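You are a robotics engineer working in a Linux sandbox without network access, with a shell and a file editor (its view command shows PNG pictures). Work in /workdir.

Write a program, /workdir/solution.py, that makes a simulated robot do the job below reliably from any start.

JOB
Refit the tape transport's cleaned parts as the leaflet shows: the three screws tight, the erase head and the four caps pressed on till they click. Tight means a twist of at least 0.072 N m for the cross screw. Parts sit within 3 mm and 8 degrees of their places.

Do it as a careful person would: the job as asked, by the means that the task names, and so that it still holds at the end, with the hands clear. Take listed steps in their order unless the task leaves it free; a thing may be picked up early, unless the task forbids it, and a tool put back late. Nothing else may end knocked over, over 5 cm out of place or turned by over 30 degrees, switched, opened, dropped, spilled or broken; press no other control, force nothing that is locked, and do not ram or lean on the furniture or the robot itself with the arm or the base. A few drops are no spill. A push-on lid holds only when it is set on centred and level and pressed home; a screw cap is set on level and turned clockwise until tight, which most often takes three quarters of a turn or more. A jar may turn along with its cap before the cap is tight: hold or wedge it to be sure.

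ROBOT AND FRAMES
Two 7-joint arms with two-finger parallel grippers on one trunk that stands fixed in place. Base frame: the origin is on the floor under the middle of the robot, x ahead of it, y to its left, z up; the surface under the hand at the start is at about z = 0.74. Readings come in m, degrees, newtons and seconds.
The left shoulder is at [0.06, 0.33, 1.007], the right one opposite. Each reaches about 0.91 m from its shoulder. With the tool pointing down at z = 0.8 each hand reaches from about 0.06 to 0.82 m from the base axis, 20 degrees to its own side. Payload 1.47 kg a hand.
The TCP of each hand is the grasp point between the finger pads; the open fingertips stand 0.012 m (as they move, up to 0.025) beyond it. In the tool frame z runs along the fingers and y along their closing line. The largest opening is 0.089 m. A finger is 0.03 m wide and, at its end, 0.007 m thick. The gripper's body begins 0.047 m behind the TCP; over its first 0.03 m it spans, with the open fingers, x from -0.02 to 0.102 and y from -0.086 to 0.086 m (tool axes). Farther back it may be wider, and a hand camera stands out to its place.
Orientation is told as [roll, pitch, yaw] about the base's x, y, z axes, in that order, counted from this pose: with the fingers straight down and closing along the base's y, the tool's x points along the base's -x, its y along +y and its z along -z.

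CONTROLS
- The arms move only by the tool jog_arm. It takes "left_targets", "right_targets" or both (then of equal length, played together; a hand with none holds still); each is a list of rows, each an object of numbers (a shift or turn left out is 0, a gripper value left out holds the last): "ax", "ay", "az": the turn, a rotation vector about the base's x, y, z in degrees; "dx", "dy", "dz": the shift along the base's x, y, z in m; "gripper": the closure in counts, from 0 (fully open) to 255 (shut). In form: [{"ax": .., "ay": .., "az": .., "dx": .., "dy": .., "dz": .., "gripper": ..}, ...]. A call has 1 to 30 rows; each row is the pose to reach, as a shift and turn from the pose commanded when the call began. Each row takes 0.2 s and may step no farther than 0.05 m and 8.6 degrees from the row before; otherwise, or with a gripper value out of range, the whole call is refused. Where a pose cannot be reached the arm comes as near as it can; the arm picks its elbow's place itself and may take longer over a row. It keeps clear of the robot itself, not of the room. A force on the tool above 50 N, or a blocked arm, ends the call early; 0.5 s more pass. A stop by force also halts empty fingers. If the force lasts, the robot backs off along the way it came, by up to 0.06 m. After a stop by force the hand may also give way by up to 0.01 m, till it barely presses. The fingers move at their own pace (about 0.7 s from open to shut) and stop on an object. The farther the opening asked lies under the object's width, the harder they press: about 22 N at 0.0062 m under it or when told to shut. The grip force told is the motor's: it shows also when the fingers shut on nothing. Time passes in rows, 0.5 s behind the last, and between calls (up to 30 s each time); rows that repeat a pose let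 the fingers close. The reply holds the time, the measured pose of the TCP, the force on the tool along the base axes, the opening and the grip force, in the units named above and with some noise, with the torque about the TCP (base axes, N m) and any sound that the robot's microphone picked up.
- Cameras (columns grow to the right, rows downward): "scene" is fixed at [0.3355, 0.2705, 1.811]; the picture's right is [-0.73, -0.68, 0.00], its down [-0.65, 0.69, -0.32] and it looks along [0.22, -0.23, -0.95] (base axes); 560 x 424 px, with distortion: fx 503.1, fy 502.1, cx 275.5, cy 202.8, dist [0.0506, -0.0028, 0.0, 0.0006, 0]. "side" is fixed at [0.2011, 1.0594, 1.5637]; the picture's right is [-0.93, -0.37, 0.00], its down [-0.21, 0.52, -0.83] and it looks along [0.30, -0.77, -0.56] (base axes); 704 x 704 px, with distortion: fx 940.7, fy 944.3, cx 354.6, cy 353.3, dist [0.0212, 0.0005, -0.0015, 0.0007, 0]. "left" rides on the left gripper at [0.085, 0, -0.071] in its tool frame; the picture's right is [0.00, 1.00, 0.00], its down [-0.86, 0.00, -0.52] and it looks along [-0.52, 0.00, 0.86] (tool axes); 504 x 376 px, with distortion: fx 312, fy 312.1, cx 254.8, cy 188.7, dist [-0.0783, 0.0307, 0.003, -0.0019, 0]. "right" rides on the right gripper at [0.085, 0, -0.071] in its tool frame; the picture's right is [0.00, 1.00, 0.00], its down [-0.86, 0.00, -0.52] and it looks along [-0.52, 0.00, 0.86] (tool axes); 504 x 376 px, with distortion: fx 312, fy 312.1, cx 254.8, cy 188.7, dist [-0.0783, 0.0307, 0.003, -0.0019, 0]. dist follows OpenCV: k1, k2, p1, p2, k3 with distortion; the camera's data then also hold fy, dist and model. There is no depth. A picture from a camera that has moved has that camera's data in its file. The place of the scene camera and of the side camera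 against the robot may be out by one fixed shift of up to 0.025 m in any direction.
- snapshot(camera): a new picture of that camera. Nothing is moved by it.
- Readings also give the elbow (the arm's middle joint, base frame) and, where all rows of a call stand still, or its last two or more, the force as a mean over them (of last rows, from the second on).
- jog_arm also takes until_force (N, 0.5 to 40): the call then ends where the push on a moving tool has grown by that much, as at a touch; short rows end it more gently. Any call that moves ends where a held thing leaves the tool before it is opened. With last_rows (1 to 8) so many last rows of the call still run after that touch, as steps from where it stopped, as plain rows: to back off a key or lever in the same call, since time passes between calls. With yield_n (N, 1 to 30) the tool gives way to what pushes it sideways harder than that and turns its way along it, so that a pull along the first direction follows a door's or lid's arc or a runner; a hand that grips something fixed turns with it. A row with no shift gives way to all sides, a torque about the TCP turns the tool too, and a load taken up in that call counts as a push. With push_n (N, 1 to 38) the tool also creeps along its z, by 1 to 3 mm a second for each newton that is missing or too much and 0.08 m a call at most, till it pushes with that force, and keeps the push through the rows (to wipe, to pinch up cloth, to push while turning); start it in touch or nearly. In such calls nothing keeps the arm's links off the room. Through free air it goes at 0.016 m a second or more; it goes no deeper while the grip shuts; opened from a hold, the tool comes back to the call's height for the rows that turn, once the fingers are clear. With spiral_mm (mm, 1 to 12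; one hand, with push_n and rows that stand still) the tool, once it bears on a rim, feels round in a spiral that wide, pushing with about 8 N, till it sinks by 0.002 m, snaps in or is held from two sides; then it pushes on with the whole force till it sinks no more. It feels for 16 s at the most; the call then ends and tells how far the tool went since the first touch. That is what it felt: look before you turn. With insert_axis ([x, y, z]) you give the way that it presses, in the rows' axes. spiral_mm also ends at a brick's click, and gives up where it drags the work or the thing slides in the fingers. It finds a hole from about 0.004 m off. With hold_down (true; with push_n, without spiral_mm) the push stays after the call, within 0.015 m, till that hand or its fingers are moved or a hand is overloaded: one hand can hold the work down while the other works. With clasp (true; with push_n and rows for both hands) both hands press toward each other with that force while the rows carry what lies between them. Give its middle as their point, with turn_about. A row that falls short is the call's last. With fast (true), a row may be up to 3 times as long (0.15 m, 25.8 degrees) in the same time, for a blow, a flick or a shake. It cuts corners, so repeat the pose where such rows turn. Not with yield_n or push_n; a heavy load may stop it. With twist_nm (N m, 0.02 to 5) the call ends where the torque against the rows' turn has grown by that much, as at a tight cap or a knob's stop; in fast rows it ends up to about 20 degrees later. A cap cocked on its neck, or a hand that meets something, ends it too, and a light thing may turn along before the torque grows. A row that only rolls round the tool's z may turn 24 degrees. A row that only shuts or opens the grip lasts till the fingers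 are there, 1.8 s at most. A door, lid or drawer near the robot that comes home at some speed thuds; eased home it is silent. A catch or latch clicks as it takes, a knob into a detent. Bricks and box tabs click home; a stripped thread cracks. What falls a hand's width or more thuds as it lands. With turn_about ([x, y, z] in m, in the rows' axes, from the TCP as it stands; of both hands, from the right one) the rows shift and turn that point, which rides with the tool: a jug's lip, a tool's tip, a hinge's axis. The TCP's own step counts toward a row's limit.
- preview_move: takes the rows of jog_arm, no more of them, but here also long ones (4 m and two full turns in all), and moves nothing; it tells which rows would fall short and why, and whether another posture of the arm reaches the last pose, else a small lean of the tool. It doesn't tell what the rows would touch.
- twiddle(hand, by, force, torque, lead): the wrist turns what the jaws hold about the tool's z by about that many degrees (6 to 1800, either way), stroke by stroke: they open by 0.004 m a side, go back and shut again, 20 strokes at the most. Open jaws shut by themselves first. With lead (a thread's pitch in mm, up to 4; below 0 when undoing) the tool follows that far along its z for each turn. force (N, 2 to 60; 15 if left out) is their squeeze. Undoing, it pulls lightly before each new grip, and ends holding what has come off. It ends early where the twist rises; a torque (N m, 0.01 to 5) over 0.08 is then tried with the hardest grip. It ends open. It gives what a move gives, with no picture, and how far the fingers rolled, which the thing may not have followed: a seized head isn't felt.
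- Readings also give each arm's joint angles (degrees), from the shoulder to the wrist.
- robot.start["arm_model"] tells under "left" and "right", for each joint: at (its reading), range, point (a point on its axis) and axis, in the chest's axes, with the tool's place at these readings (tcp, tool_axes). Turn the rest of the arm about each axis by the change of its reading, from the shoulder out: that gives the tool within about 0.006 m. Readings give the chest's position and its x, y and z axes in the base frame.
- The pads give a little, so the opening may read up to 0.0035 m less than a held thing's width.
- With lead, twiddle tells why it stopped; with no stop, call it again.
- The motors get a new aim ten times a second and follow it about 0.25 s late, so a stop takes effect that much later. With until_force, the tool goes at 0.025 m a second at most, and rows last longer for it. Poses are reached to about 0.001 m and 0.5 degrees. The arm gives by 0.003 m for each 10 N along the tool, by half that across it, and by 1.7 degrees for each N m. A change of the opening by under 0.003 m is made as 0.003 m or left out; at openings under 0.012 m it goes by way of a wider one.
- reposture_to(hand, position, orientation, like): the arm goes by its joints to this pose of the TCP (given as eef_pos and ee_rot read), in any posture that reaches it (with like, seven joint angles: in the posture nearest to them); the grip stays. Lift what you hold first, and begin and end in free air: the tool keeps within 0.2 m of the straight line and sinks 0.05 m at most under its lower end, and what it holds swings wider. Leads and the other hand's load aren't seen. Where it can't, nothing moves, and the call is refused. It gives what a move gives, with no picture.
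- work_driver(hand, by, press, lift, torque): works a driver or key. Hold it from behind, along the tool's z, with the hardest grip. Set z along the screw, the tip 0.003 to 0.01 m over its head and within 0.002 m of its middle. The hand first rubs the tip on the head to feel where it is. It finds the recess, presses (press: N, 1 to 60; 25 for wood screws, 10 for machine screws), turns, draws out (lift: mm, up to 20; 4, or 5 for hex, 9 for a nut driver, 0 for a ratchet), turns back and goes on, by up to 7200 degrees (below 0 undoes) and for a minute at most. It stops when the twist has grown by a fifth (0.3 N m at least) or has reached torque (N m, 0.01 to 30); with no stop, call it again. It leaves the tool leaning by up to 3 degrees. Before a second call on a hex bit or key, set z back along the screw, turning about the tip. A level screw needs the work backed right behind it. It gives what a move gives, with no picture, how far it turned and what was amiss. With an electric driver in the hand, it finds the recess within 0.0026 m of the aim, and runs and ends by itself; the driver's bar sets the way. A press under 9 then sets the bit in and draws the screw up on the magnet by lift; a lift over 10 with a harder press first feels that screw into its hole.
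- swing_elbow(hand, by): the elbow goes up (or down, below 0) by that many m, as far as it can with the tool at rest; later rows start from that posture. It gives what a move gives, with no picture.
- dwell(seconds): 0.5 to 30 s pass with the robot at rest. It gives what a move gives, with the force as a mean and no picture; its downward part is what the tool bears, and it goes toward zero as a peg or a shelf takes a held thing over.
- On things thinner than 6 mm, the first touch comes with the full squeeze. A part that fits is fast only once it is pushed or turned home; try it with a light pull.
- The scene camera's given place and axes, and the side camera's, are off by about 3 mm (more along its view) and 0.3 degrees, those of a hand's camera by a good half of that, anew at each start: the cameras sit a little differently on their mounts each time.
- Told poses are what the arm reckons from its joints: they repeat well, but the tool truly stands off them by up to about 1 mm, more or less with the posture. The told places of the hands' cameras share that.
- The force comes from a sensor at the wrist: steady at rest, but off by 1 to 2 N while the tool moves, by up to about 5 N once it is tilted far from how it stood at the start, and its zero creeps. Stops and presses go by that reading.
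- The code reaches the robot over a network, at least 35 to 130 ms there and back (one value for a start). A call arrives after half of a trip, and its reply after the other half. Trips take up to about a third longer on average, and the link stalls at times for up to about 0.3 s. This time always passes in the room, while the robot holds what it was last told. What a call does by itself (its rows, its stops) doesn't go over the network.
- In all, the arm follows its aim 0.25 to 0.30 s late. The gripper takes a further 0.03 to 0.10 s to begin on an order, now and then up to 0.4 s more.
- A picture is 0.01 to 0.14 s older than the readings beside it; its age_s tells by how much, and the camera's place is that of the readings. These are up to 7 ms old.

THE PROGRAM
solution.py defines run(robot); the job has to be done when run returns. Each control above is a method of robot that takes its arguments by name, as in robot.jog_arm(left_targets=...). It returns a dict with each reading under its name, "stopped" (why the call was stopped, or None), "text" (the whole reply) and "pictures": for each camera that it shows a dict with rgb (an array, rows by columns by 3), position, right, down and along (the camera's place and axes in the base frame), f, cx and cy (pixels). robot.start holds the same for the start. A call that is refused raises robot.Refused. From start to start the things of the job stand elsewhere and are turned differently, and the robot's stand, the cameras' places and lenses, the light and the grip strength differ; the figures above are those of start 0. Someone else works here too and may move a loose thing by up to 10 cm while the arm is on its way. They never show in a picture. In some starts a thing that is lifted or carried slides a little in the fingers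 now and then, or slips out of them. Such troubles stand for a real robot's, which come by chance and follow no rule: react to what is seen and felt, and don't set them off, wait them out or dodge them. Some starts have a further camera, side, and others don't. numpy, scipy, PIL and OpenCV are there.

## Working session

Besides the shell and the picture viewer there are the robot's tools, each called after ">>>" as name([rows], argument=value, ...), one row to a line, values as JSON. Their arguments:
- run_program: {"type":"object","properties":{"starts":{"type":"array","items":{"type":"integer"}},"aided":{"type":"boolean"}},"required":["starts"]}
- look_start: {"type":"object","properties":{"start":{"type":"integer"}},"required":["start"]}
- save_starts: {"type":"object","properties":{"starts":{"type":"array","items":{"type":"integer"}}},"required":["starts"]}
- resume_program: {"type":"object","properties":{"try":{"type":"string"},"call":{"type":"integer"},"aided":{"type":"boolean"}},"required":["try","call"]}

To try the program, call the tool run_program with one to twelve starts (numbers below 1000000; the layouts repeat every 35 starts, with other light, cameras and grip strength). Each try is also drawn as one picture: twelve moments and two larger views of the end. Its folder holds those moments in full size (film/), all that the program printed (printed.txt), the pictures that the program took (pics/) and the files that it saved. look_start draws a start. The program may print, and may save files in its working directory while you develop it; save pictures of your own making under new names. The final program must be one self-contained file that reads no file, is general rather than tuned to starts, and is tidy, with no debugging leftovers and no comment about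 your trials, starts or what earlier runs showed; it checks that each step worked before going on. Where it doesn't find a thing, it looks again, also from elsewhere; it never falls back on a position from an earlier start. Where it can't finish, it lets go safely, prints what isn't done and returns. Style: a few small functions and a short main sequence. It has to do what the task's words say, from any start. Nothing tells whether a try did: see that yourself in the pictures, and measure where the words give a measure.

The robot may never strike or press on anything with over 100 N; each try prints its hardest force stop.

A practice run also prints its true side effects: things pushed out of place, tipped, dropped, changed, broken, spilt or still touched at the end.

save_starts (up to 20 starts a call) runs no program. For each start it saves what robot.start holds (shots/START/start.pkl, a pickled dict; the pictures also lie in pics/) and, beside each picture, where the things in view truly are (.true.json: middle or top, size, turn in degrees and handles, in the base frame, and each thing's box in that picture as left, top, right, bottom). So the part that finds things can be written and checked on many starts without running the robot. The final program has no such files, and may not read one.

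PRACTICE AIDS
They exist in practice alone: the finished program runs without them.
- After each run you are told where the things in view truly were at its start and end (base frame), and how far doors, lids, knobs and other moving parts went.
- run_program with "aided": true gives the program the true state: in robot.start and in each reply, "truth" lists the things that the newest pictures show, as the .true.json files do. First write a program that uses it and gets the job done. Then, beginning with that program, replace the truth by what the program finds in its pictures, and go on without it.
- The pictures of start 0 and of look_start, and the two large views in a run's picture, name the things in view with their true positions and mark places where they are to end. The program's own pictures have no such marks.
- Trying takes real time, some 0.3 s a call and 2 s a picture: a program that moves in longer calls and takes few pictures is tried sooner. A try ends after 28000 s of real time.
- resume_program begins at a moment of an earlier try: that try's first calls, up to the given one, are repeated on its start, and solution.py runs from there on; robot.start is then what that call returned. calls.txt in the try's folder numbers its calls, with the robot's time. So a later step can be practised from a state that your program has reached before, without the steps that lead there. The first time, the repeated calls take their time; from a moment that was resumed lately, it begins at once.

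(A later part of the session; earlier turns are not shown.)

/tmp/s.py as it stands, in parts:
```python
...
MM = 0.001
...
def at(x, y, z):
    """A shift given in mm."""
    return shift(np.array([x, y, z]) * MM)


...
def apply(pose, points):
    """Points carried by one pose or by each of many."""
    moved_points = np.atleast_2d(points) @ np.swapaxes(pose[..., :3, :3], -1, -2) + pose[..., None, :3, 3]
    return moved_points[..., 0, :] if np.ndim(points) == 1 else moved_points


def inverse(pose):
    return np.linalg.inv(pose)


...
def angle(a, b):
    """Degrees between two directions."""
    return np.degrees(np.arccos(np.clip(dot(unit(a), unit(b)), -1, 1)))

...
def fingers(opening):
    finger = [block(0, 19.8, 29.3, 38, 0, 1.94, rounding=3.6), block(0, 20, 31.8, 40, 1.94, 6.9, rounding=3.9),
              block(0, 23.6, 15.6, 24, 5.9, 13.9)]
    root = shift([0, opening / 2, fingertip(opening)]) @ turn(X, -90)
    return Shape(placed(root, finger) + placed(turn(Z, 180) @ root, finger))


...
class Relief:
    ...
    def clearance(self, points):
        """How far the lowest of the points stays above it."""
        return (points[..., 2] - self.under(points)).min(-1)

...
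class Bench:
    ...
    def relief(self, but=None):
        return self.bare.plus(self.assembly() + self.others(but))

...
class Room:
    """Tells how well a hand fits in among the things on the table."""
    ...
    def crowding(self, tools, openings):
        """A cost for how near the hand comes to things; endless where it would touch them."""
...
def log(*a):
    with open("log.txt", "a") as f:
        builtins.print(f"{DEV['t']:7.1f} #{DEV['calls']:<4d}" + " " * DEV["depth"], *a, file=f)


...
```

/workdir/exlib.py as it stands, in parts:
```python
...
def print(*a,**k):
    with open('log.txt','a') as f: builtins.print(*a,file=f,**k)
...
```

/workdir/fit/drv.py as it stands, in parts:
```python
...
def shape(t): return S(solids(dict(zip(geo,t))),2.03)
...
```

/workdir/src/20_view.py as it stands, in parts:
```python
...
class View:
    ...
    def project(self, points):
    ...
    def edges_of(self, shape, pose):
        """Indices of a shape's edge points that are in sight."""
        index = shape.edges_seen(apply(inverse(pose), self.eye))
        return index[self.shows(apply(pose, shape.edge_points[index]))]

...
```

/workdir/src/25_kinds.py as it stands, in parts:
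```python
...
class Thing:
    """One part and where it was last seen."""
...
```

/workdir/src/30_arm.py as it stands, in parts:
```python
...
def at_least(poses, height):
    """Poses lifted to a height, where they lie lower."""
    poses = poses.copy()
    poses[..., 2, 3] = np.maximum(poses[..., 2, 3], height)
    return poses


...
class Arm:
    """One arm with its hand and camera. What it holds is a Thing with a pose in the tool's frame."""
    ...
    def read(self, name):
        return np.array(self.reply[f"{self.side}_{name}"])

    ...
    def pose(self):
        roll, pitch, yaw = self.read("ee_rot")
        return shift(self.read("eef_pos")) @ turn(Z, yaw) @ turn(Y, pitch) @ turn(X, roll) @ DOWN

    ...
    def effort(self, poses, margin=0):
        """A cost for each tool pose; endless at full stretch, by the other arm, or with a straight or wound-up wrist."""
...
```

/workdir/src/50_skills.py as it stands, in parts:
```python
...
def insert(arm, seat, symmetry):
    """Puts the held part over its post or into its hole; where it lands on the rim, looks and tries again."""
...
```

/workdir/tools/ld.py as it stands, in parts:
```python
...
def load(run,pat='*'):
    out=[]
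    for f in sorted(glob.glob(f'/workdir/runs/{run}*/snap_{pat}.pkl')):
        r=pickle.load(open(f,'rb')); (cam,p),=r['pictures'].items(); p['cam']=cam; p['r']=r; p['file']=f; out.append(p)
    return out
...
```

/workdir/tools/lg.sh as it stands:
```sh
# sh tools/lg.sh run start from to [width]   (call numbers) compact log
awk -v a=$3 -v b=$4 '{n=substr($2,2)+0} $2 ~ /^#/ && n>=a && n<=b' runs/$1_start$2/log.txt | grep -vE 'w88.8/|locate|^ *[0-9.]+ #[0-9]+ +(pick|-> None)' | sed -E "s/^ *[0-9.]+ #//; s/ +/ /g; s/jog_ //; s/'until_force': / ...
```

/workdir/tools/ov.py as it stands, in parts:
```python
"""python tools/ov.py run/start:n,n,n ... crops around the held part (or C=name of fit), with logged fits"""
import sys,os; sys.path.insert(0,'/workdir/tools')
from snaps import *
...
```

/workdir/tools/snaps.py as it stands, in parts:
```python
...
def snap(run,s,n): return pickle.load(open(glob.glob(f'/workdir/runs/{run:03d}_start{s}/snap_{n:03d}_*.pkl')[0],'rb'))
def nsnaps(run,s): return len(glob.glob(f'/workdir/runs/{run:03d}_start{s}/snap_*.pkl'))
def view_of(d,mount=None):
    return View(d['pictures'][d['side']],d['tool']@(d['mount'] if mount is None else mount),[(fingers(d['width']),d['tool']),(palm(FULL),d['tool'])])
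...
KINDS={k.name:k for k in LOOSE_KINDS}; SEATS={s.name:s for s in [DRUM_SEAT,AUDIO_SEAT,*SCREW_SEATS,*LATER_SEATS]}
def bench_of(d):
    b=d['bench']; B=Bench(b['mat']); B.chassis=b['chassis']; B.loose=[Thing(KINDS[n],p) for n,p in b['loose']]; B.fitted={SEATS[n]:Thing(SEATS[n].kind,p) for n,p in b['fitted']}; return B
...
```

View /workdir/v/a.png

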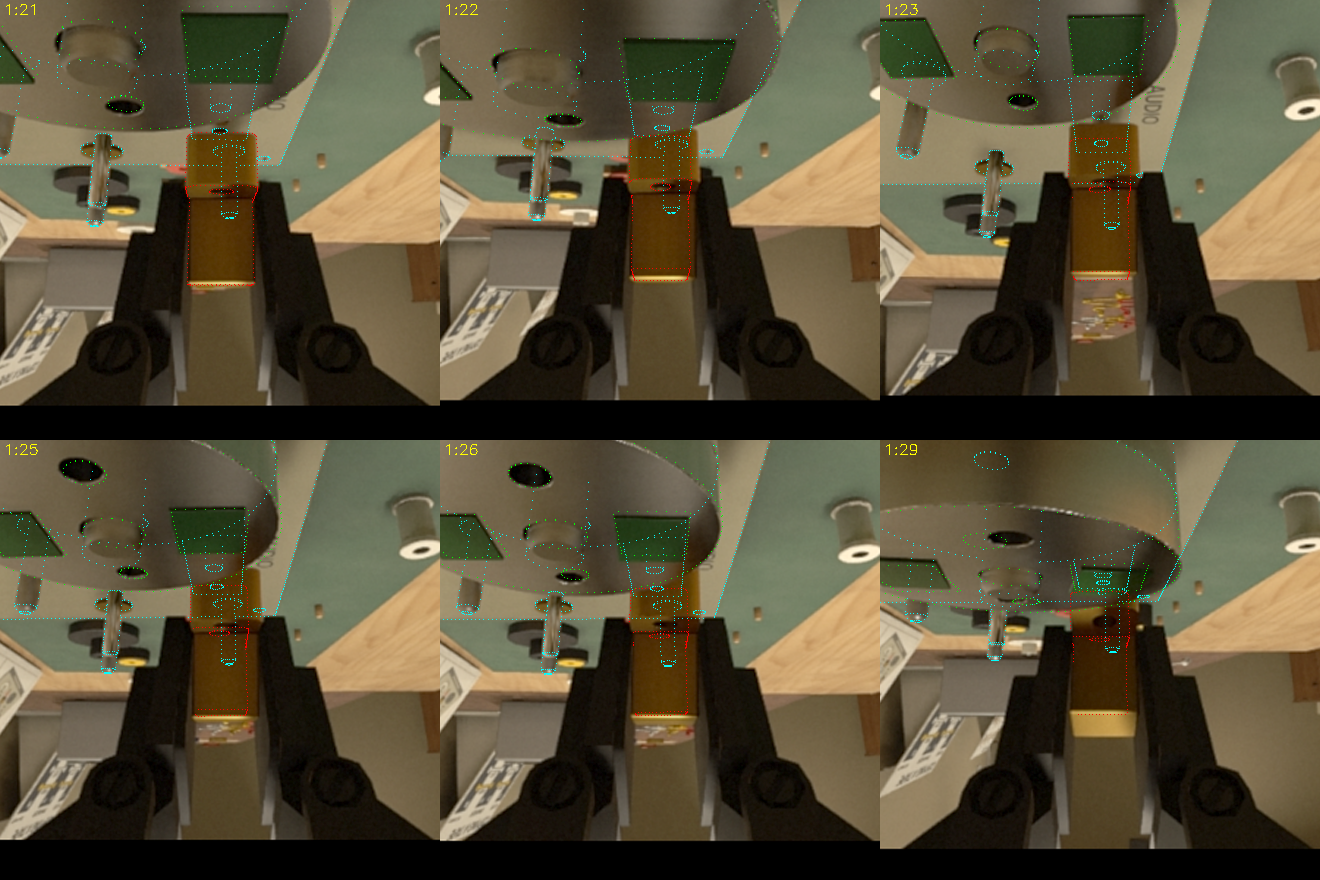

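```bash
cd /workdir; sh tools/lg.sh 026 13 486 559 | grep -v 'fit CHASSIS' | head -22| cut -c1-170; echo ==9; sh tools/lg.sh 026 9 535 571 | grep -v 'fit CHASSIS' | head -16| cut -c1-170; echo == 7;  sh tools/lg.sh 026 7 440 486 | grep -v 'fit CHASSIS' | tail -24| cut -c1-170; grep -h -i -E 'click|sound|heard|thud' runs/026*/log.txt | cut -c1-250 | head
```

```text
487 . R 2 {} [622,-220.8,851.1] F[0.1,-0.6,-0.3] w88.4/0.0 
489 fit screw v[99,100] moved [0.2,0.2,0.7,-0.2,-0.1,0] agree 0.40 n136
489 -> ([577.5,-199.1,796.4,0.3,0.3,171.4],0.6827,0.3267) 
489 refit . erase head
489 inspect . erase head [575,-378.7,754.8]
493 . R 2 {} [540.9,-413.6,801.2] F[0.2,0,-0.4] w88.4/0.1 
495 -> <erase head [565.8,-365.4,754.7,90,0,35.1] [0.31,2.46,1]> 
495 plan . <erase head [565.8,-365.4,754.7,90,0,35.1] [0.31,2.46,1]> (erase head) 0
495 -> (R,[584.5,-391.9,777.1,180,-52.5,125.1],<erase head [2,0,39.3,142.5,0,-90] []>,0.0176,0.0266,erase head) 
498 . R 10 {uf5} [584.6,-392.6,781] F[0.2,-0.5,-0.6] w26.5/0.0 
499 . R 6 {uf3} [584.9,-392.5,777] F[0.3,-0.3,-0.6] w26.5/0.0 
500 . R 2 {} [584.9,-392.5,777] F[0.2,-0.3,-0.7] w17.9/28.4 
501 insert R erase head [0,0,0,0,0,180]
505 fit erase head v[103] moved [-0.1,0.8,-0.5,3,-0.1,-0.3] agree 0.50 n159
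508 fit erase head v[104] moved [0,0.2,0,0.7,0.1,-0.2] agree 0.49 n159
515 . R 9 {uf10.5} [663.5,-250,824.1] F[-3.2,-0.9,6.2] w17.9/28.1 
516 . R 8 {uf16.5} [663.7,-250,824.1] F[0,-0.4,0.3] w17.9/27.4 FORCE
518 fit erase head v[105] moved [0,0,-0.1,0.1,0.1,-0.3] agree 0.48 n159
520 . R 9 {uf14.0} [663.6,-249.7,824.5] F[-3.1,-0.7,6.7] w17.9/28.1 
521 . R 8 {uf20.0} [664,-250,824.3] F[-0.7,-0.3,1.8] w17.9/27.9 FORCE
524 fit erase head v[106] moved [0,0,0.1,0,0,-0.1] agree 0.49 n159
530 . R 9 {uf17.5} [663.2,-250.8,824.3] F[-3.3,-0.9,6.4] w17.9/28.1 
==9
535 fit screw v[105,106] moved [0,0.1,0,-0.5,0.3,-0.1] agree 0.47 n138
535 -> ([705.7,-108.3,796,-0.3,-0.8,-89.5],-0.03102,0.1474) 
535 refit . erase head
535 inspect . erase head [681.4,-453.3,754.8]
539 . R 2 {} [635.7,-465.2,801.4] F[-1.4,0.5,0.2] w88.4/0.1 
541 -> <erase head [694.1,-445.2,754.8,90,0,-56.5] [0.42,1.59,1]> 
541 plan . <erase head [694.1,-445.2,754.8,90,0,-56.5] [0.42,1.59,1]> (erase head) 0
541 -> (R,[664.7,-464.7,775.7,180,-60,33.5],<erase head [-0.5,0,41,150,0,-90] []>,0.0176,0.0266,erase head) 
544 . R 10 {uf5} [664.6,-464.7,779.7] F[-0.6,0.7,-0.5] w26.4/0.0 
545 . R 6 {uf3} [664.6,-464.5,774.3] F[-0.9,1,-0.5] w26.4/0.1 
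546 . R 2 {} [664.6,-464.5,774.4] F[-0.8,0.9,-0.3] w18.0/28.2 
547 insert R erase head [0,0,0,0,0,0]
551 fit erase head v[109] moved [0.8,0,-0.7,0,-3.5,0] agree 0.45 n159
554 fit erase head v[110] moved [-0.6,0.1,-0.4,0.1,1.4,-0.2] agree 0.46 n159
562 . R 9 {uf10.5} [701.1,-14.5,825.1] F[-3.2,-0.8,4.9] w18.0/28.0 
563 . R 8 {uf16.5} [700.8,-14.6,820.5] F[-8.1,-3.9,14.7] w18.0/27.4 
== 7
450 fit erase head v[105,106] moved [0.3,-0.1,4,0.1,0.2,0] agree 0.52 n298
450 -> ([719.5,-64.7,783.4,-0.2,0.1,-90],3.984,0.3888) 
450 plan . <erase head [719.5,-64.7,783.4,-0.2,0.1,-90] []> (erase head) 0.5
450 -> (R,[717.3,-64.7,824.3,-179.9,-7.3,0],<erase head [-3,0,40.8,-172.5,0,-90] []>,0.0176,0.0266,erase head) 
451 . R 2 {} [718.1,-63.9,860.1] F[0.6,0.1,-0.3] w26.5/0.1 
455 . R 10 {uf5} [717,-64.2,828.3] F[0.5,0.3,-0.2] w26.5/0.0 
456 . R 6 {uf3} [717,-64.6,823.5] F[0.6,0.2,-0.4] w26.5/0.0 
457 . R 2 {} [717,-64.8,823.6] F[0.4,-0.3,-0.1] w18.1/27.9 
458 insert R erase head [0,0,0,0,0,180]
461 fit erase head v[107] moved [-1.2,0.2,0.2,0.1,3.4,0] agree 0.49 n151
464 fit erase head v[108] moved [-0.1,0,0,-0.2,0.2,0.2] agree 0.45 n151
467 . R 9 {uf10.5} [714.5,-64.7,827.6] F[-2.1,-0.1,4.2] w18.1/27.2 
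468 . R 8 {uf16.5} [714.5,-64.7,823] F[-8.2,-2.8,14.1] w18.1/28.0 
469 . R 2 {} [714.5,-64.7,823] F[0.4,0.6,-0.2] w22.8/0.1 
470 press . erase head
473 . R 11 {uf5} [725.4,-64.4,838.2] F[0.6,0.5,-0.2] w18.1/28.0 
474 . R 16 {uf32} [726.6,-63.9,835.8] F[-2.1,-0.4,11.8] w18.1/27.5 
475 press . erase head
478 . R 11 {uf5} [724.9,-64.1,838.3] F[0.9,0.5,-0.4] w18.1/27.9 
479 . R 16 {uf32} [726.9,-63.8,835.9] F[-2.3,-0.7,11.8] w18.1/27.7 
480 sight_seat . erase head
486 fit erase head v[109,110] moved [-1.5,-0.1,6.8,0.1,0,0.5] agree 0.24 n298
486 !! Trouble the erase head is not on its seat 
486 recover .
 1080.1 #632    . L jog_ 8 {'until_force': 23.5} [539.3, 39.7, 817.4] F[-4.9, 3.4, 13.5] T[0.41, 0.2, 0.06] w18.0/28.1 heard: snap
```

```bash
cd /workdir; sh tools/lg.sh 026 3 600 632 | grep -v 'fit CHASSIS' | tail -12| cut -c1-170; echo == 7;  sh tools/lg.sh 026 7 405 445 | grep -v 'fit CHASSIS' | tail -14| cut -c1-150; H=60 S=330 python tools/ov.py 26/7:104,105,106,107 26/13:103,105 26/9:109,110
```

```text
613 fit erase head v[154] moved [-0.1,1.5,0.5,4.7,0.3,-0.1] agree 0.53 n159
616 fit erase head v[155] moved [0,0.5,0,1.9,0.1,-0.2] agree 0.47 n159
618 . L 9 {uf10.5} [538.2,39.5,827.1] F[0.3,0.2,0.5] w18.0/27.8 FORCE
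619 . L 10 {uf16.5} [538.2,39.5,827.1] F[0.1,0.1,0.4] w18.0/28.0 FORCE
621 fit erase head v[156] moved [0,-0.2,-0.1,-0.5,-0.1,0] agree 0.48 n159
624 . L 9 {uf14.0} [538.7,38.7,826.9] F[-4,1.8,10.2] w18.0/28.2 
625 . L 8 {uf20.0} [540.3,38.1,826.6] F[0.4,0.1,0.4] w18.0/27.5 FORCE
629 fit erase head v[157] moved [0,0.1,0.2,0.2,0.1,-0.1] agree 0.44 n159
631 . L 9 {uf17.5} [539.2,40.3,823.8] F[-1.9,2.5,5.1] w18.0/27.9 
632 . L 8 {uf23.5} [539.3,39.7,817.4] F[-4.9,3.4,13.5] w18.0/28.1 heard: snap
632 !! TimeUp Traceback (most recent call last):
632 end; real 2702 cpu 271
== 7
420 . L 6 {uf3} [412.7,-9.6,767.5] F[0.7,0.4,0.2] w26.5/0.1 
421 . L 2 {} [412.7,-9.6,767.6] F[0.8,0.5,0.2] w18.1/27.3 
422 insert L erase head [0,0,0,0,0,0]
426 fit erase head v[104] moved [0.2,0.1,-0.8,0,-1.6,0] agree 0.47 n159
428 . L 9 {uf7.0} [699.3,-65.5,823.4] F[-0.2,1.3,3.7] w18.1/28.0 
429 . L 8 {uf13.0} [698.9,-65.4,820] F[0.9,-0.2,0.6] w18.1/28.2 FORCE
430 . L 2 {} [698.9,-65.4,820] F[1,0.1,0.2] w22.8/0.0 
431 press . erase head
437 . R 11 {uf5} [725.6,-64.4,843.7] F[0.5,0.1,0.8] w0.0/22.0 FORCE
438 . R 21 {uf32} [728.2,-63,843.4] F[-5.3,-2.5,20.8] w0.0/22.7 
439 press . erase head
442 . R 11 {uf5} [726.7,-64.1,843.7] F[0.6,0.1,0.4] w0.0/22.2 FORCE
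443 . R 21 {uf32} [729.2,-62.8,843.2] F[-5,-2.4,20.2] w0.0/23.1 
444 sight_seat . erase head
```

View /workdir/v/a.png

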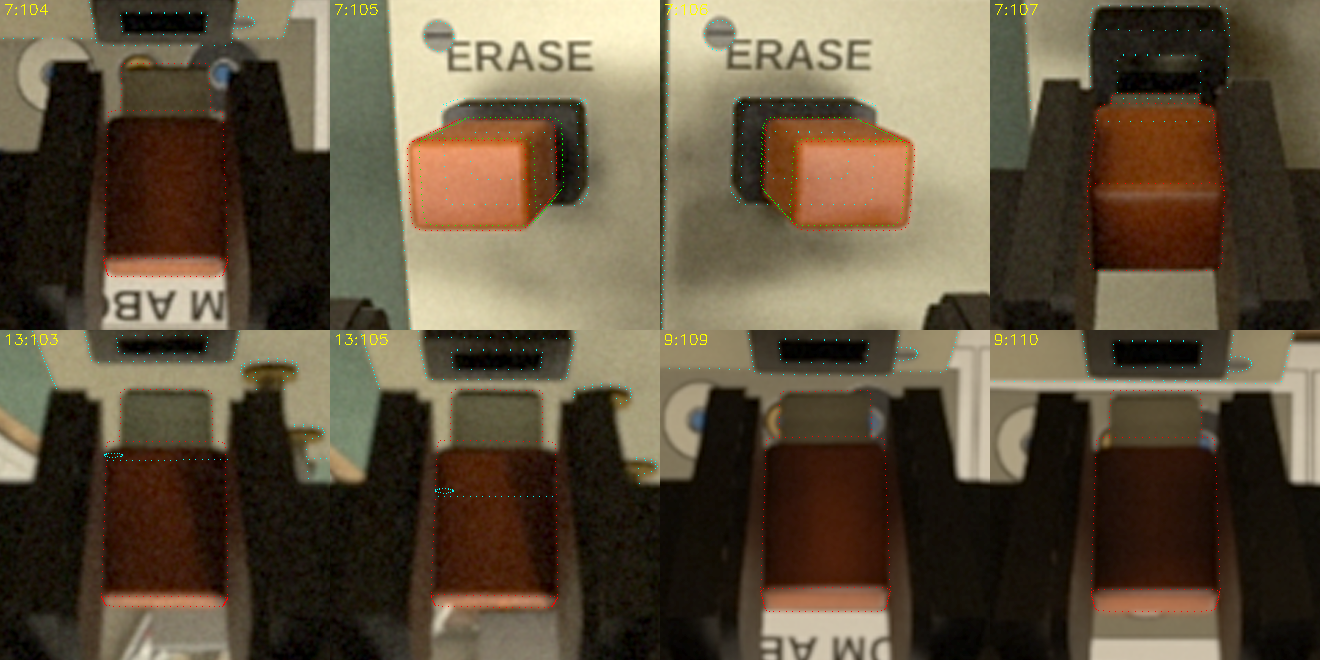

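```bash
cd /workdir; cat > tools/rt.py <<'E'
import sys,re,numpy as np
run=sys.argv[1]
for s in sys.argv[2].split(','):
    L=[l.split() for l in open(f'/workdir/runs/{run}_start{s}/moves.txt')]
    t=np.array([float(l[0]) for l in L]); n=np.array([int(l[1]) for l in L]); rt=np.array([float(l[-1]) for l in L]); rows=np.array([int(l[4]) for l in L]); w=np.array([float(l[-2]) for l in L])
    dt,dn,dr=np.diff(t),np.diff(n)-1,np.diff(rt); held=(w[1:]<.06)
    idle=np.maximum(dt-rows[1:]*.25-1.5,0)
    A=np.c_[(dt-idle)*~held,(dt-idle)*held,idle,dn]; c=np.linalg.lstsq(A,dr,rcond=None)[0]
    print(s,'real/sim open %.2f, narrow %.2f, idle %.2f, per picture %.2f'%tuple(c),'totals',A.sum(0).round(),'real',(A.sum(0)*c).round())
    if len(sys.argv)>3:
        for a in range(0,len(L)-40,40): print('  ',n[a],round((rt[a+40]-rt[a])/(t[a+40]-t[a]),1),end='')
        print()
E
python tools/rt.py 026 0,4,9,13,7 v; sh tools/lg.sh 026 0 631 668 | tail -12 | cut -c1-170
```

```text
0 real/sim open 1.85, narrow 2.32, idle 2.85, per picture 1.39 totals [677. 190. 252. 174.] real [1253.  440.  718.  242.]
   1 2.4   57 2.8   105 2.8   155 2.1   211 2.4   262 2.6   315 2.5   373 2.3   429 2.7   486 2.4   543 2.4   602 1.9
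4 real/sim open 2.07, narrow 3.48, idle 2.73, per picture 0.58 totals [438. 372. 143. 108.] real [ 907. 1296.  391.   62.]
   1 2.2   57 2.6   111 3.0   158 2.8   208 3.0   254 2.5   309 2.3   359 2.3   418 2.6   467 4.2
9 real/sim open 1.82, narrow 2.87, idle 3.10, per picture 1.09 totals [366. 481. 122. 111.] real [ 664. 1381.  377.  121.]
   1 2.4   57 2.6   104 2.8   151 3.6   199 2.8   251 2.7   299 3.8   347 3.1   397 2.7   448 2.8   502 2.3
13 real/sim open 1.93, narrow 3.30, idle 2.82, per picture 0.82 totals [345. 442. 120. 111.] real [ 666. 1459.  339.   92.]
   1 2.2   57 2.4   112 2.7   161 2.6   208 3.3   254 2.3   308 3.1   356 3.8   403 2.3   457 3.3   504 5.3
7 real/sim open 1.82, narrow 3.42, idle 2.68, per picture 0.80 totals [568. 281. 186. 136.] real [1035.  963.  498.  109.]
   1 2.4   57 2.8   105 3.1   154 2.6   205 2.3   263 2.3   320 2.3   376 2.4   425 4.3   470 3.0
652 . L 2 {} [493.5,29.9,969.4] F[-0.5,-0.3,0.9] w31.3/22.2 
653 . R 2 {} [449.3,0.8,969.8] F[-0.9,0.7,-0.7] w50.4/0.0 
657 hand_over . .
660 sight_driver L .
660 fit BLADE v[173] moved [0.1,-0.2,0.9,0.3,0,-0.1] agree 0.56 n74
660 -> [124.4,0.1,14.3,6.5,-89.7,-6.4] 
663 . R 15 {uf5} [479.7,-23,983.1] F[-0.5,0.1,-0.1] w50.4/0.0 
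664 . R 2 {} [479.6,-23.1,983.5] F[-0.9,0.4,2] w29.7/21.6 
665 . L 2 {} [480.3,30.1,970] F[0.1,-0.3,0.2] w49.9/0.1 
668 gauge R
668 !! TimeUp Traceback (most recent call last):
668 end; real 2702 cpu 302
```

```bash
cd /workdir; sh tools/lg.sh 026 3 48 62 | cut -c1-170; sed -n 40,50p runs/026_start3/moves.txt | cut -c1-150; sh tools/lg.sh 026 3 160 178 | cut -c1-210
```

```text
48 stock v 2 chassis [644.2,5.2,778.6,0.1,0.1,2] missing [] cpu 22
48 choose_worker .
48 -> (L,[-20,10,0]) 
48 drag . [-20,10,0]
48 clear_way . [-20,10,0]
54 fit CHASSIS v[14,15] moved [0.4,-0.8,0.5,-0.1,0,0.1] agree 0.43 n1703
57 . R 12 {uf5} [623.1,45.5,803.2] F[-0.1,0.4,0.2] w70.0/0.0 
58 . R 2 {} [623.2,45.5,803.4] F[0.3,-0.2,0.7] w57.6/28.0 
59 . R 7 {uf38} [613.8,47.4,803.5] F[15.7,-4.2,0.4] w58.1/27.5 
60 . R 2 {} [613.9,47.2,803.5] F[-0.2,0.1,0.2] w69.5/0.1 
60 !! Trouble the right arm stopped: it fell short 
60 STEP FAILED Trouble('the right arm stopped: it fell short')
60 refit . head drum
60 inspect . head drum [730.3,385.3,753.9]
61 !! Trouble the right arm stopped: it fell short 
61 recover .
61 survey .
95.0 56 r jog_arm 3 [622.8, 45.3, 842.9, 179.9, -0.2, 60.0] [23.2, 50.2, 17.6, 65.1, -14.7, 66.4, -19.3] [0.0, 0.3, 0.3] 0.07 200
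98.1 57 r jog_arm 12 [623.1, 45.5, 803.2, 179.9, -0.2, 60.0] [23.4, 53.0, 17.0, 66.9, -15.3, 62.0, -18.9] [-0.1, 0.4, 0.2] 0.07 204
99.3 58 r jog_arm 2 [623.2, 45.5, 803.4, 179.8, -0.2, 60.0] [23.4, 52.9, 16.9, 67.0, -15.3, 61.9, -18.9] [0.3, -0.2, 0.7] 0.0576 210
101.3 59 r jog_arm 7 [613.8, 47.4, 803.5, 179.2, -0.1, 59.7] [23.8, 51.0, 16.7, 70.3, -15.6, 60.4, -17.4] [15.7, -4.2, 0.4] 0.0581 225
103.0 60 r jog_arm 2 [613.9, 47.2, 803.5, 179.2, -0.1, 59.7] [23.8, 51.1, 16.7, 70.2, -15.7, 60.5, -17.4] [-0.2, 0.1, 0.2] 0.0695 231
107.1 61 r jog_arm 15 [538.7, -442.3, 1029.4, -179.1, 0.2, 0.1] [-11.4, 2.8, -2.2, 103.3, 1.0, 74.3, -14.0] [-0.1, 0.1, 0.0] 0.0695 238
108.4 62 l jog_arm 3 [576.2, 393.6, 930.1, 179.9, 0.0, -0.2] [-12.0, 11.5, 5.3, 109.0, -1.1, 59.5, -6.5] [0.3, 0.0, 0.2] 0.0889 241
109.6 63 l jog_arm 3 [575.8, 393.7, 930.0, 179.8, -0.1, -0.2] [-12.1, 11.4, 5.3, 109.2, -1.0, 59.4, -6.5] [0.1, -0.1, 0.1] 0.0889 244
111.2 65 l jog_arm 4 [575.9, 234.5, 929.4, 180.0, 0.0, 0.1] [-0.4, 12.6, 11.8, 107.9, -3.0, 59.8, 12.8] [0.1, -0.1, -0.1] 0.0889 248
112.4 66 l jog_arm 3 [575.8, 233.5, 929.6, 179.9, -0.1, 0.0] [-0.4, 12.5, 11.9, 108.0, -2.9, 59.7, 12.6] [0.0, 0.1, 0.0] 0.0889 250
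114.0 68 l jog_arm 4 [576.7, 73.8, 929.8, 180.0, -0.1, 0.1] [12.7, 22.9, 16.3, 94.0, -7.1, 64.0, 31.1] [0.1, 0.0, -0.2] 0.0889 254
161 . L 2 {} [654.3,27.6,847.9] F[0.7,0.1,0] w88.9/0.2 
163 fit CHASSIS v[36,37] moved [-1.2,1.3,-0.4,0,0,-0.1] agree 0.55 n1714
163 fit audio head v[36,37] moved [0.1,0.1,-0.4,-0.1,-0.1,0.2] agree 0.55 n697
163 -> ([680.4,68.1,784.9,-0.2,-0.1,3.4],-0.3851,0.2499) 
163 refit . audio head's screw
163 inspect . screw [733.4,-430.3,751.2]
171 -> <screw [741,-426.8,749.2,0,-75.8,26.3] [0.38,2.13,0]> 
171 plan . <screw [741,-426.8,749.2,0,-75.8,26.3] [0.38,2.13,0]> (audio head's screw) 0
171 -> (R,[736.1,-436.1,775.1,-165.3,-7.6,20.6],<screw [4.4,0,27.7,180,-67.5,180] []>,0.0084,0.0129,[605.2,-191.7,750,0,82.5,-60]) 
174 . R 10 {uf5} [736,-436.3,779] F[-0.2,0.3,0.7] w12.3/0.1 
175 . R 6 {uf3} [736.1,-436.1,775.5] F[0.2,0,2.4] w12.3/0.1 
176 . R 2 {} [736.1,-436.5,775.3] F[-0.1,-0.5,2.8] w8.8/28.2 
177 lay_down R [605.2,-191.7,750,0,82.5,-60]
178 . R 15 {} [691,-352.6,807] F[-0.2,0.2,0.7] w0.0/22.7 the held thing left the tool; the commanded pose is now the measured one
178 !! Trouble the right arm stopped: the held thing left the tool; the commanded pose is now the measured one 
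178 recover .
```

```bash
cd /workdir
cat > tools/insp.py <<'E'
"""python tools/insp.py run/start:call,call ... the close looks that ended at these calls, with the recognised pose"""
import sys,os,re; sys.path.insert(0,'/workdir/tools')
from snaps import *
S=int(os.environ.get('S',220)); H=int(os.environ.get('H',50)); COLS=int(os.environ.get('C',6)); ims=[]
for a in sys.argv[1:]:
    rs,ns=a.split(':'); run,s=map(int,rs.split('/')); L=open(f'/workdir/runs/{run:03d}_start{s}/log.txt').read().split('\n'); T=[snap(run,s,i)['t'] for i in range(nsnaps(run,s))]
    for c in map(int,ns.split(',')):
        i=max(i for i,l in enumerate(L) if ' inspect ' in l and int(l.split()[1][1:])<c); m=re.search(r'inspect \. (.*) (\[.*\])',L[i]); kind=KINDS[m[1]]; spot=np.array(eval(m[2]))*MM; pose=None
        t0=float(L[i].split()[0]); first=min(k for k,t in enumerate(T) if t>t0+.3)
        for l in L[i+1:i+8]:
            if ' inspect ' in l or ' survey' in l: break
            if m:=re.search(r'-> <[^\[]*(\[[^\]]*\])',l): p=eval(m[1]); pose=at(*p[:3]); pose[:3,:3]=Rotation.from_euler('xyz',p[3:],degrees=True).as_matrix(); break
        for n in (first,first+1)[:int(os.environ.get('V',2))]:
            d=snap(run,s,n); v=view_of(d); cc=v.project(spot[None])[0]; k=S/(2*H); A=np.array([[k,0,S/2-k*cc[0]],[0,k,S/2-k*cc[1]]]); im=cv2.warpAffine(d['pictures'][d['side']]['rgb'],A,(S,S),flags=cv2.INTER_CUBIC); im=np.uint8(255*(im/255)**.75)
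            if pose is not None and not os.environ.get('N'):
                for u in v.project(apply(pose,kind.shape.edge_points[v.edges_of(kind.shape,pose)]))@A[:,:2].T+A[:,2]: cv2.circle(im,tuple(np.int32(np.rint(u))),0,(255,0,0),-1)
            cv2.putText(im,f'{s}#{c} v{n}',(3,14),0,.45,(255,255,0),1); ims.append(im)
while len(ims)%COLS: ims.append(ims[0]*0)
cv2.imwrite('/workdir/v/a.png',np.vstack([np.hstack(ims[i:i+COLS]) for i in range(0,len(ims),COLS)])[...,::-1])
E
python tools/insp.py 26/0:138,185,426,591 26/3:178,295,443 26/7:249,533 26/6:178,424 26/5:138,380 26/13:272 26/4:166; for a in 0:138 6:178 5:138 13:272; do sh tools/lg.sh 026 ${a%:*} $((${a#*:}-8)) ${a#*:} | grep -E '^[0-9]+ (-> \(|\. )' | cut -c1-150; done
```

```text
132 -> ([693.5,-98,790.8,-1.1,1.1,-68.7],5.559,0.525) 
132 -> (R,[701.9,-107.8,829,179.2,1.3,-51.5],<screw [-12,0,38.6,180,0,180] []>,0.0084,0.0174,audio head's screw) 
135 . R 10 {uf5} [701.7,-108.1,833.2] F[0.1,0.3,-0.3] w17.7/0.0 
136 . R 6 {uf3} [701.8,-108.3,828.7] F[0.1,0.6,-0.2] w17.7/0.1 
137 . R 2 {} [701.8,-108.3,829.1] F[0.2,0.3,1.1] w0.0/17.8 
138 . R 2 {} [701.8,-108.1,827.9] F[0.1,0.4,0] w16.8/0.1 
170 -> ([510.7,-203.7,783.1,0.2,-1,-162.8],-1.974,0.6121) 
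170 -> (R,[502.4,-205.8,823.3,179.7,8.5,15],<screw [14.3,0,38.4,180,-7.5,180] []>,0.0084,0.0174,audio head's screw) 
175 . R 10 {uf5} [502.8,-205.8,827.3] F[-0.1,-0.5,-0.4] w17.6/0.1 
176 . R 6 {uf3} [502.7,-206.4,822.3] F[0.3,-0.2,-0.4] w17.6/0.1 
177 . R 2 {} [502.7,-206.2,822.4] F[0.3,0.1,-0.2] w16.0/28.0 
178 . R 2 {} [502.7,-206.2,822.4] F[0.2,-0.2,-0.3] w24.8/0.0 
132 -> ([566.8,-84.1,784,-0.3,-1.3,-179.1],-1.738,0.5499) 
132 -> (R,[558.5,-84.9,824.2,-179.6,8.8,4.3],<screw [14.3,0,38.4,180,-7.5,180] []>,0.0084,0.0174,audio head's screw) 
135 . R 10 {uf5} [558.5,-85.4,827.9] F[-0.2,0,-0.2] w17.7/0.0 
136 . R 6 {uf3} [558.8,-85.6,823.7] F[-0.2,-0.1,0] w17.7/0.1 
137 . R 2 {} [558.8,-85.5,823.8] F[-0.3,0,0.2] w15.7/27.8 
138 . R 2 {} [558.8,-85.5,823.8] F[-0.3,-0.1,0.1] w24.1/0.1 
269 -> (R,[742.4,-263.3,774.8,180,-52.7,-25.7],<screw [-5.2,0,37.2,180,-22.5,180] []>,0.0084,0.0174,right drum screw) 
272 . R 10 {uf5} [742.7,-262.1,781.4] F[-0.1,0.6,-0.2] w17.7/0.0 FORCE
```

View /workdir/v/a.png

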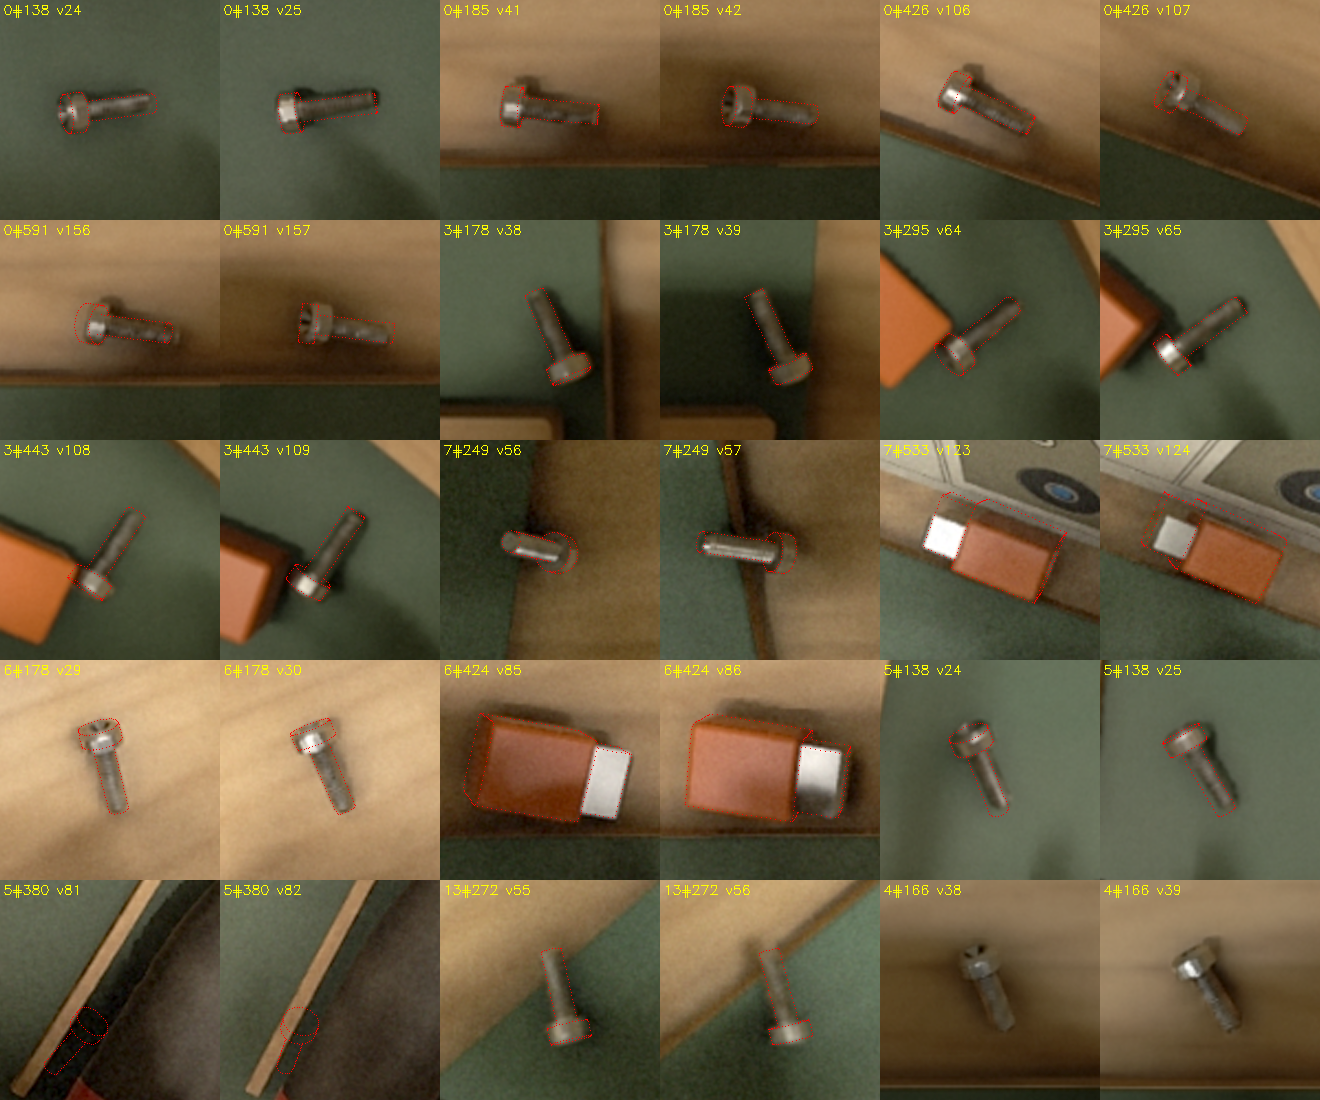

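```bash
cd /workdir; grep -h -E '\-> <screw ' runs/026*/log.txt | uniq -f2 | sed -E 's/.*\] (\[[^]]*\])>.*/\1/' | sort -u | tr -d ' ' | tr '\n' ' '; echo; grep -A3 'inspect . screw' runs/026_start5/log.txt | grep -e '->' | cut -c9-100 | uniq -f1 | head -5;  sh tools/lg.sh 026 0 112 132 | tail -11 | cut -c1-150; grep -h 'fit screw v.*,' runs/026_start[056]/log.txt | head -0; H=32 S=220 C=6 python tools/ov.py 26/0:27,28 26/6:32,33 26/5:27,28 26/13:43,44,50,51 26/4:43,44
cat > /tmp/t.py <<'E'
import sys,time,re; sys.path.insert(0,'tools')
from snaps import *
class R: start=pickle.load(open('shots/0/start.pkl','rb'))
arms=(Arm(R,'left'),Arm(R,'right'))
for s,n,name,p in ((0,42,'screw',None),(7,57,'screw',None),(6,86,'erase head',None),(3,65,'screw',None)):
    d=snap(26,s,n); B=bench_of(d); B.arms=arms; L=open(f'runs/026_start{s}/log.txt').read().split('\n')
    l=[l for l in L if ' plan ' in l and float(l.split()[0])>=d['t']-.1][0]; p=eval(re.search(r'<[^\[]*(\[[^\]]*\])',l)[1]); pose=at(*p[:3]); pose[:3,:3]=Rotation.from_euler('xyz',p[3:],degrees=True).as_matrix()
    k=KINDS[name]; part=Thing(k,pose); B.loose=[t for t in B.loose if np.linalg.norm(t.middle-part.middle)>.008]
    room=Room(B); g,w,_=k.grips; tools=((pose@k.turns)[:,None]@inverse(g)); print(s,name,p,'rel',(apply(inverse(B.mat),part.middle)*1e3).round(1))
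    for width in np.unique(w):
        T=tools[:,w==width].reshape(-1,4,4); ok=(angle(T[:,:3,2],-Z)<68)&(abs(angle(T[:,:3,1],Z)-90)<25); T=T[ok]
        reach=np.isfinite(np.minimum(*[a.effort(T,1)+a.effort(at_least(T,.865),1) for a in arms])); T=T[reach]
        if not len(T): print(width,ok.sum(),0); continue
        jaws=np.vstack([fingers(o).edge_points for o in (width,width+.0045)]); c=room.snug.clearance(apply(T,jaws)); c0=room.relief.clearance(apply(T,jaws))
        print('  w',width,ok.sum(),reach.sum(),'best clearance snug %.1f raw %.1f'%(c.max()*1e3,c0.max()*1e3),np.isfinite(room.crowding(T,(width,width+.0045))).sum())
E
python /tmp/t.py
```

```text
[0.25,0.68,1.0] [0.26,0.8,0.0] [0.26,1.35,1.0] [0.26,1.51,1.0] [0.26,1.69,1.0] [0.26,1.99,1.0] [0.28,1.14,1.0] [0.28,1.24,1.0] [0.28,1.72,1.0] [0.29,1.54,1.0] [0.29,1.59,1.0] [0.29,1.77,1.0] [0.29,2.16,1.0] [0.3,0.55,1.0] [0.3,2.03,1.0] [0.31,0.94,1.0] [0.31,1.18,1.0] [0.31,1.69,1.0] [0.31,1.8,1.0] [0.31,1.82,1.0] [0.31,1.91,1.0] [0.31,1.93,1.0] [0.31,1.97,0.0] [0.31,2.07,1.0] [0.32,0.54,1.0] [0.32,0.87,0.0] [0.32,1.33,1.0] [0.33,0.62,0.0] [0.33,0.65,1.0] [0.33,0.74,1.0] [0.33,1.26,1.0] [0.33,1.7,1.0] [0.33,1.87,1.0] [0.34,0.97,1.0] [0.34,1.75,1.0] [0.34,1.89,1.0] [0.34,1.93,0.0] [0.35,0.86,1.0] [0.35,1.33,1.0] [0.35,1.55,1.0] [0.35,1.83,1.0] [0.35,1.87,1.0] [0.35,2.05,1.0] [0.35,2.1,1.0] [0.36,1.32,1.0] [0.36,1.38,1.0] [0.36,1.64,1.0] [0.36,1.88,0.0] [0.36,2.08,1.0] [0.36,2.35,1.0] [0.37,0.7,1.0] [0.37,0.97,1.0] [0.37,0.98,1.0] [0.37,1.36,1.0] [0.37,1.95,1.0] [0.37,2.07,1.0] [0.38,0.74,1.0] [0.38,1.11,1.0] [0.38,1.95,0.0] [0.38,2.13,0.0] [0.4,1.9,1.0] [0.41,1.72,1.0] [0.41,1.74,0.0] [0.42,2.0,1.0] [0.43,1.93,0.0] [0.47,1.01,0.0] [0.48,0.79,0.0] [0.48,1.06,0.0] [0.49,0.72,0.0] 
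#110     -> <screw [589.2, -331.7, 750.0, -0.0, -82.5, -54.6] [0.31, 1.8, 1.0]> 
#110    -> <screw [589.2, -331.7, 750.0, -0.0, -82.5, -54.6] [0.31, 1.8, 1.0]> 
#183     -> <screw [587.9, -214.2, 750.0, 0.0, -82.5, 27.7] [0.4, 1.9, 1.0]> 
#183    -> <screw [587.9, -214.2, 750.0, 0.0, -82.5, 27.7] [0.4, 1.9, 1.0]> 
#202    -> <screw [444.1, 58.2, 742.0, 0.0, -82.5, 62.6] [0.33, 1.26, 1.0]> 
119 fit screw v[26] moved [0.2,0.2,-0.2,1.8,-0.6,0.2] agree 0.49 n124
119 fit CHASSIS v[26] moved [0.3,0.4,0.2,0,0,0] agree 0.44 n840
123 . R 9 {uf2.5} [690.1,-120,820.2] F[0.6,0.1,0.6] w8.7/22.0 
124 . R 4 {uf5} [690.4,-120.3,815.2] F[0.5,-0.2,1.3] w8.7/22.6 
125 . R 2 {} [690.1,-119.8,815.1] F[0.9,0,0.6] w13.1/0.0 
126 sight_seat . audio head's screw
132 fit CHASSIS v[27,28] moved [-0.3,-0.5,-0.3,-0.1,0,0.1] agree 0.52 n1653
132 fit screw v[27,28] moved [0.3,0,5.6,0.6,1.5,0.2] agree 0.48 n138
132 -> ([693.5,-98,790.8,-1.1,1.1,-68.7],5.559,0.525) 
132 plan . <screw [693.5,-98,790.8,0,-1.6,158.5] []> (audio head's screw) 0.5
132 -> (R,[701.9,-107.8,829,179.2,1.3,-51.5],<screw [-12,0,38.6,180,0,180] []>,0.0084,0.0174,audio head's screw) 
0 screw [772.7, -330.1, 742.1, -0.0, -82.5, -96.9] rel [ 150.4 -260.8   -4.5]
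  w 0.004200000000000001 296 112 best clearance snug -9.3 raw -9.3 0
  w 0.008400000000000001 848 280 best clearance snug -7.4 raw -7.4 0
0.0193 72 0
7 screw [645.2, -585.1, 753.9, -180.0, -58.2, -123.4] rel [  17.3 -432.1    0.9]
  w 0.004200000000000001 528 388 best clearance snug 1.3 raw 1.4 30
  w 0.008400000000000001 864 724 best clearance snug -4.1 raw -3.3 0
0.0193 0 0
6 erase head [774.1, -213.9, 744.1, 86.1, 2.7, 169.5] rel [152.5 -38.4  -2.7]
0.0136 0 0
  w 0.0176 288 128 best clearance snug -6.8 raw -6.8 0
3 screw [683.6, -401.1, 747.0, -0.0, -70.9, 5.0] rel [  49.9 -391.8    2.2]
  w 0.004200000000000001 240 34 best clearance snug -6.7 raw -6.2 0
  w 0.008400000000000001 864 158 best clearance snug -8.9 raw -8.7 0
  w 0.0193 72 32 best clearance snug -7.3 raw -7.3 0
```

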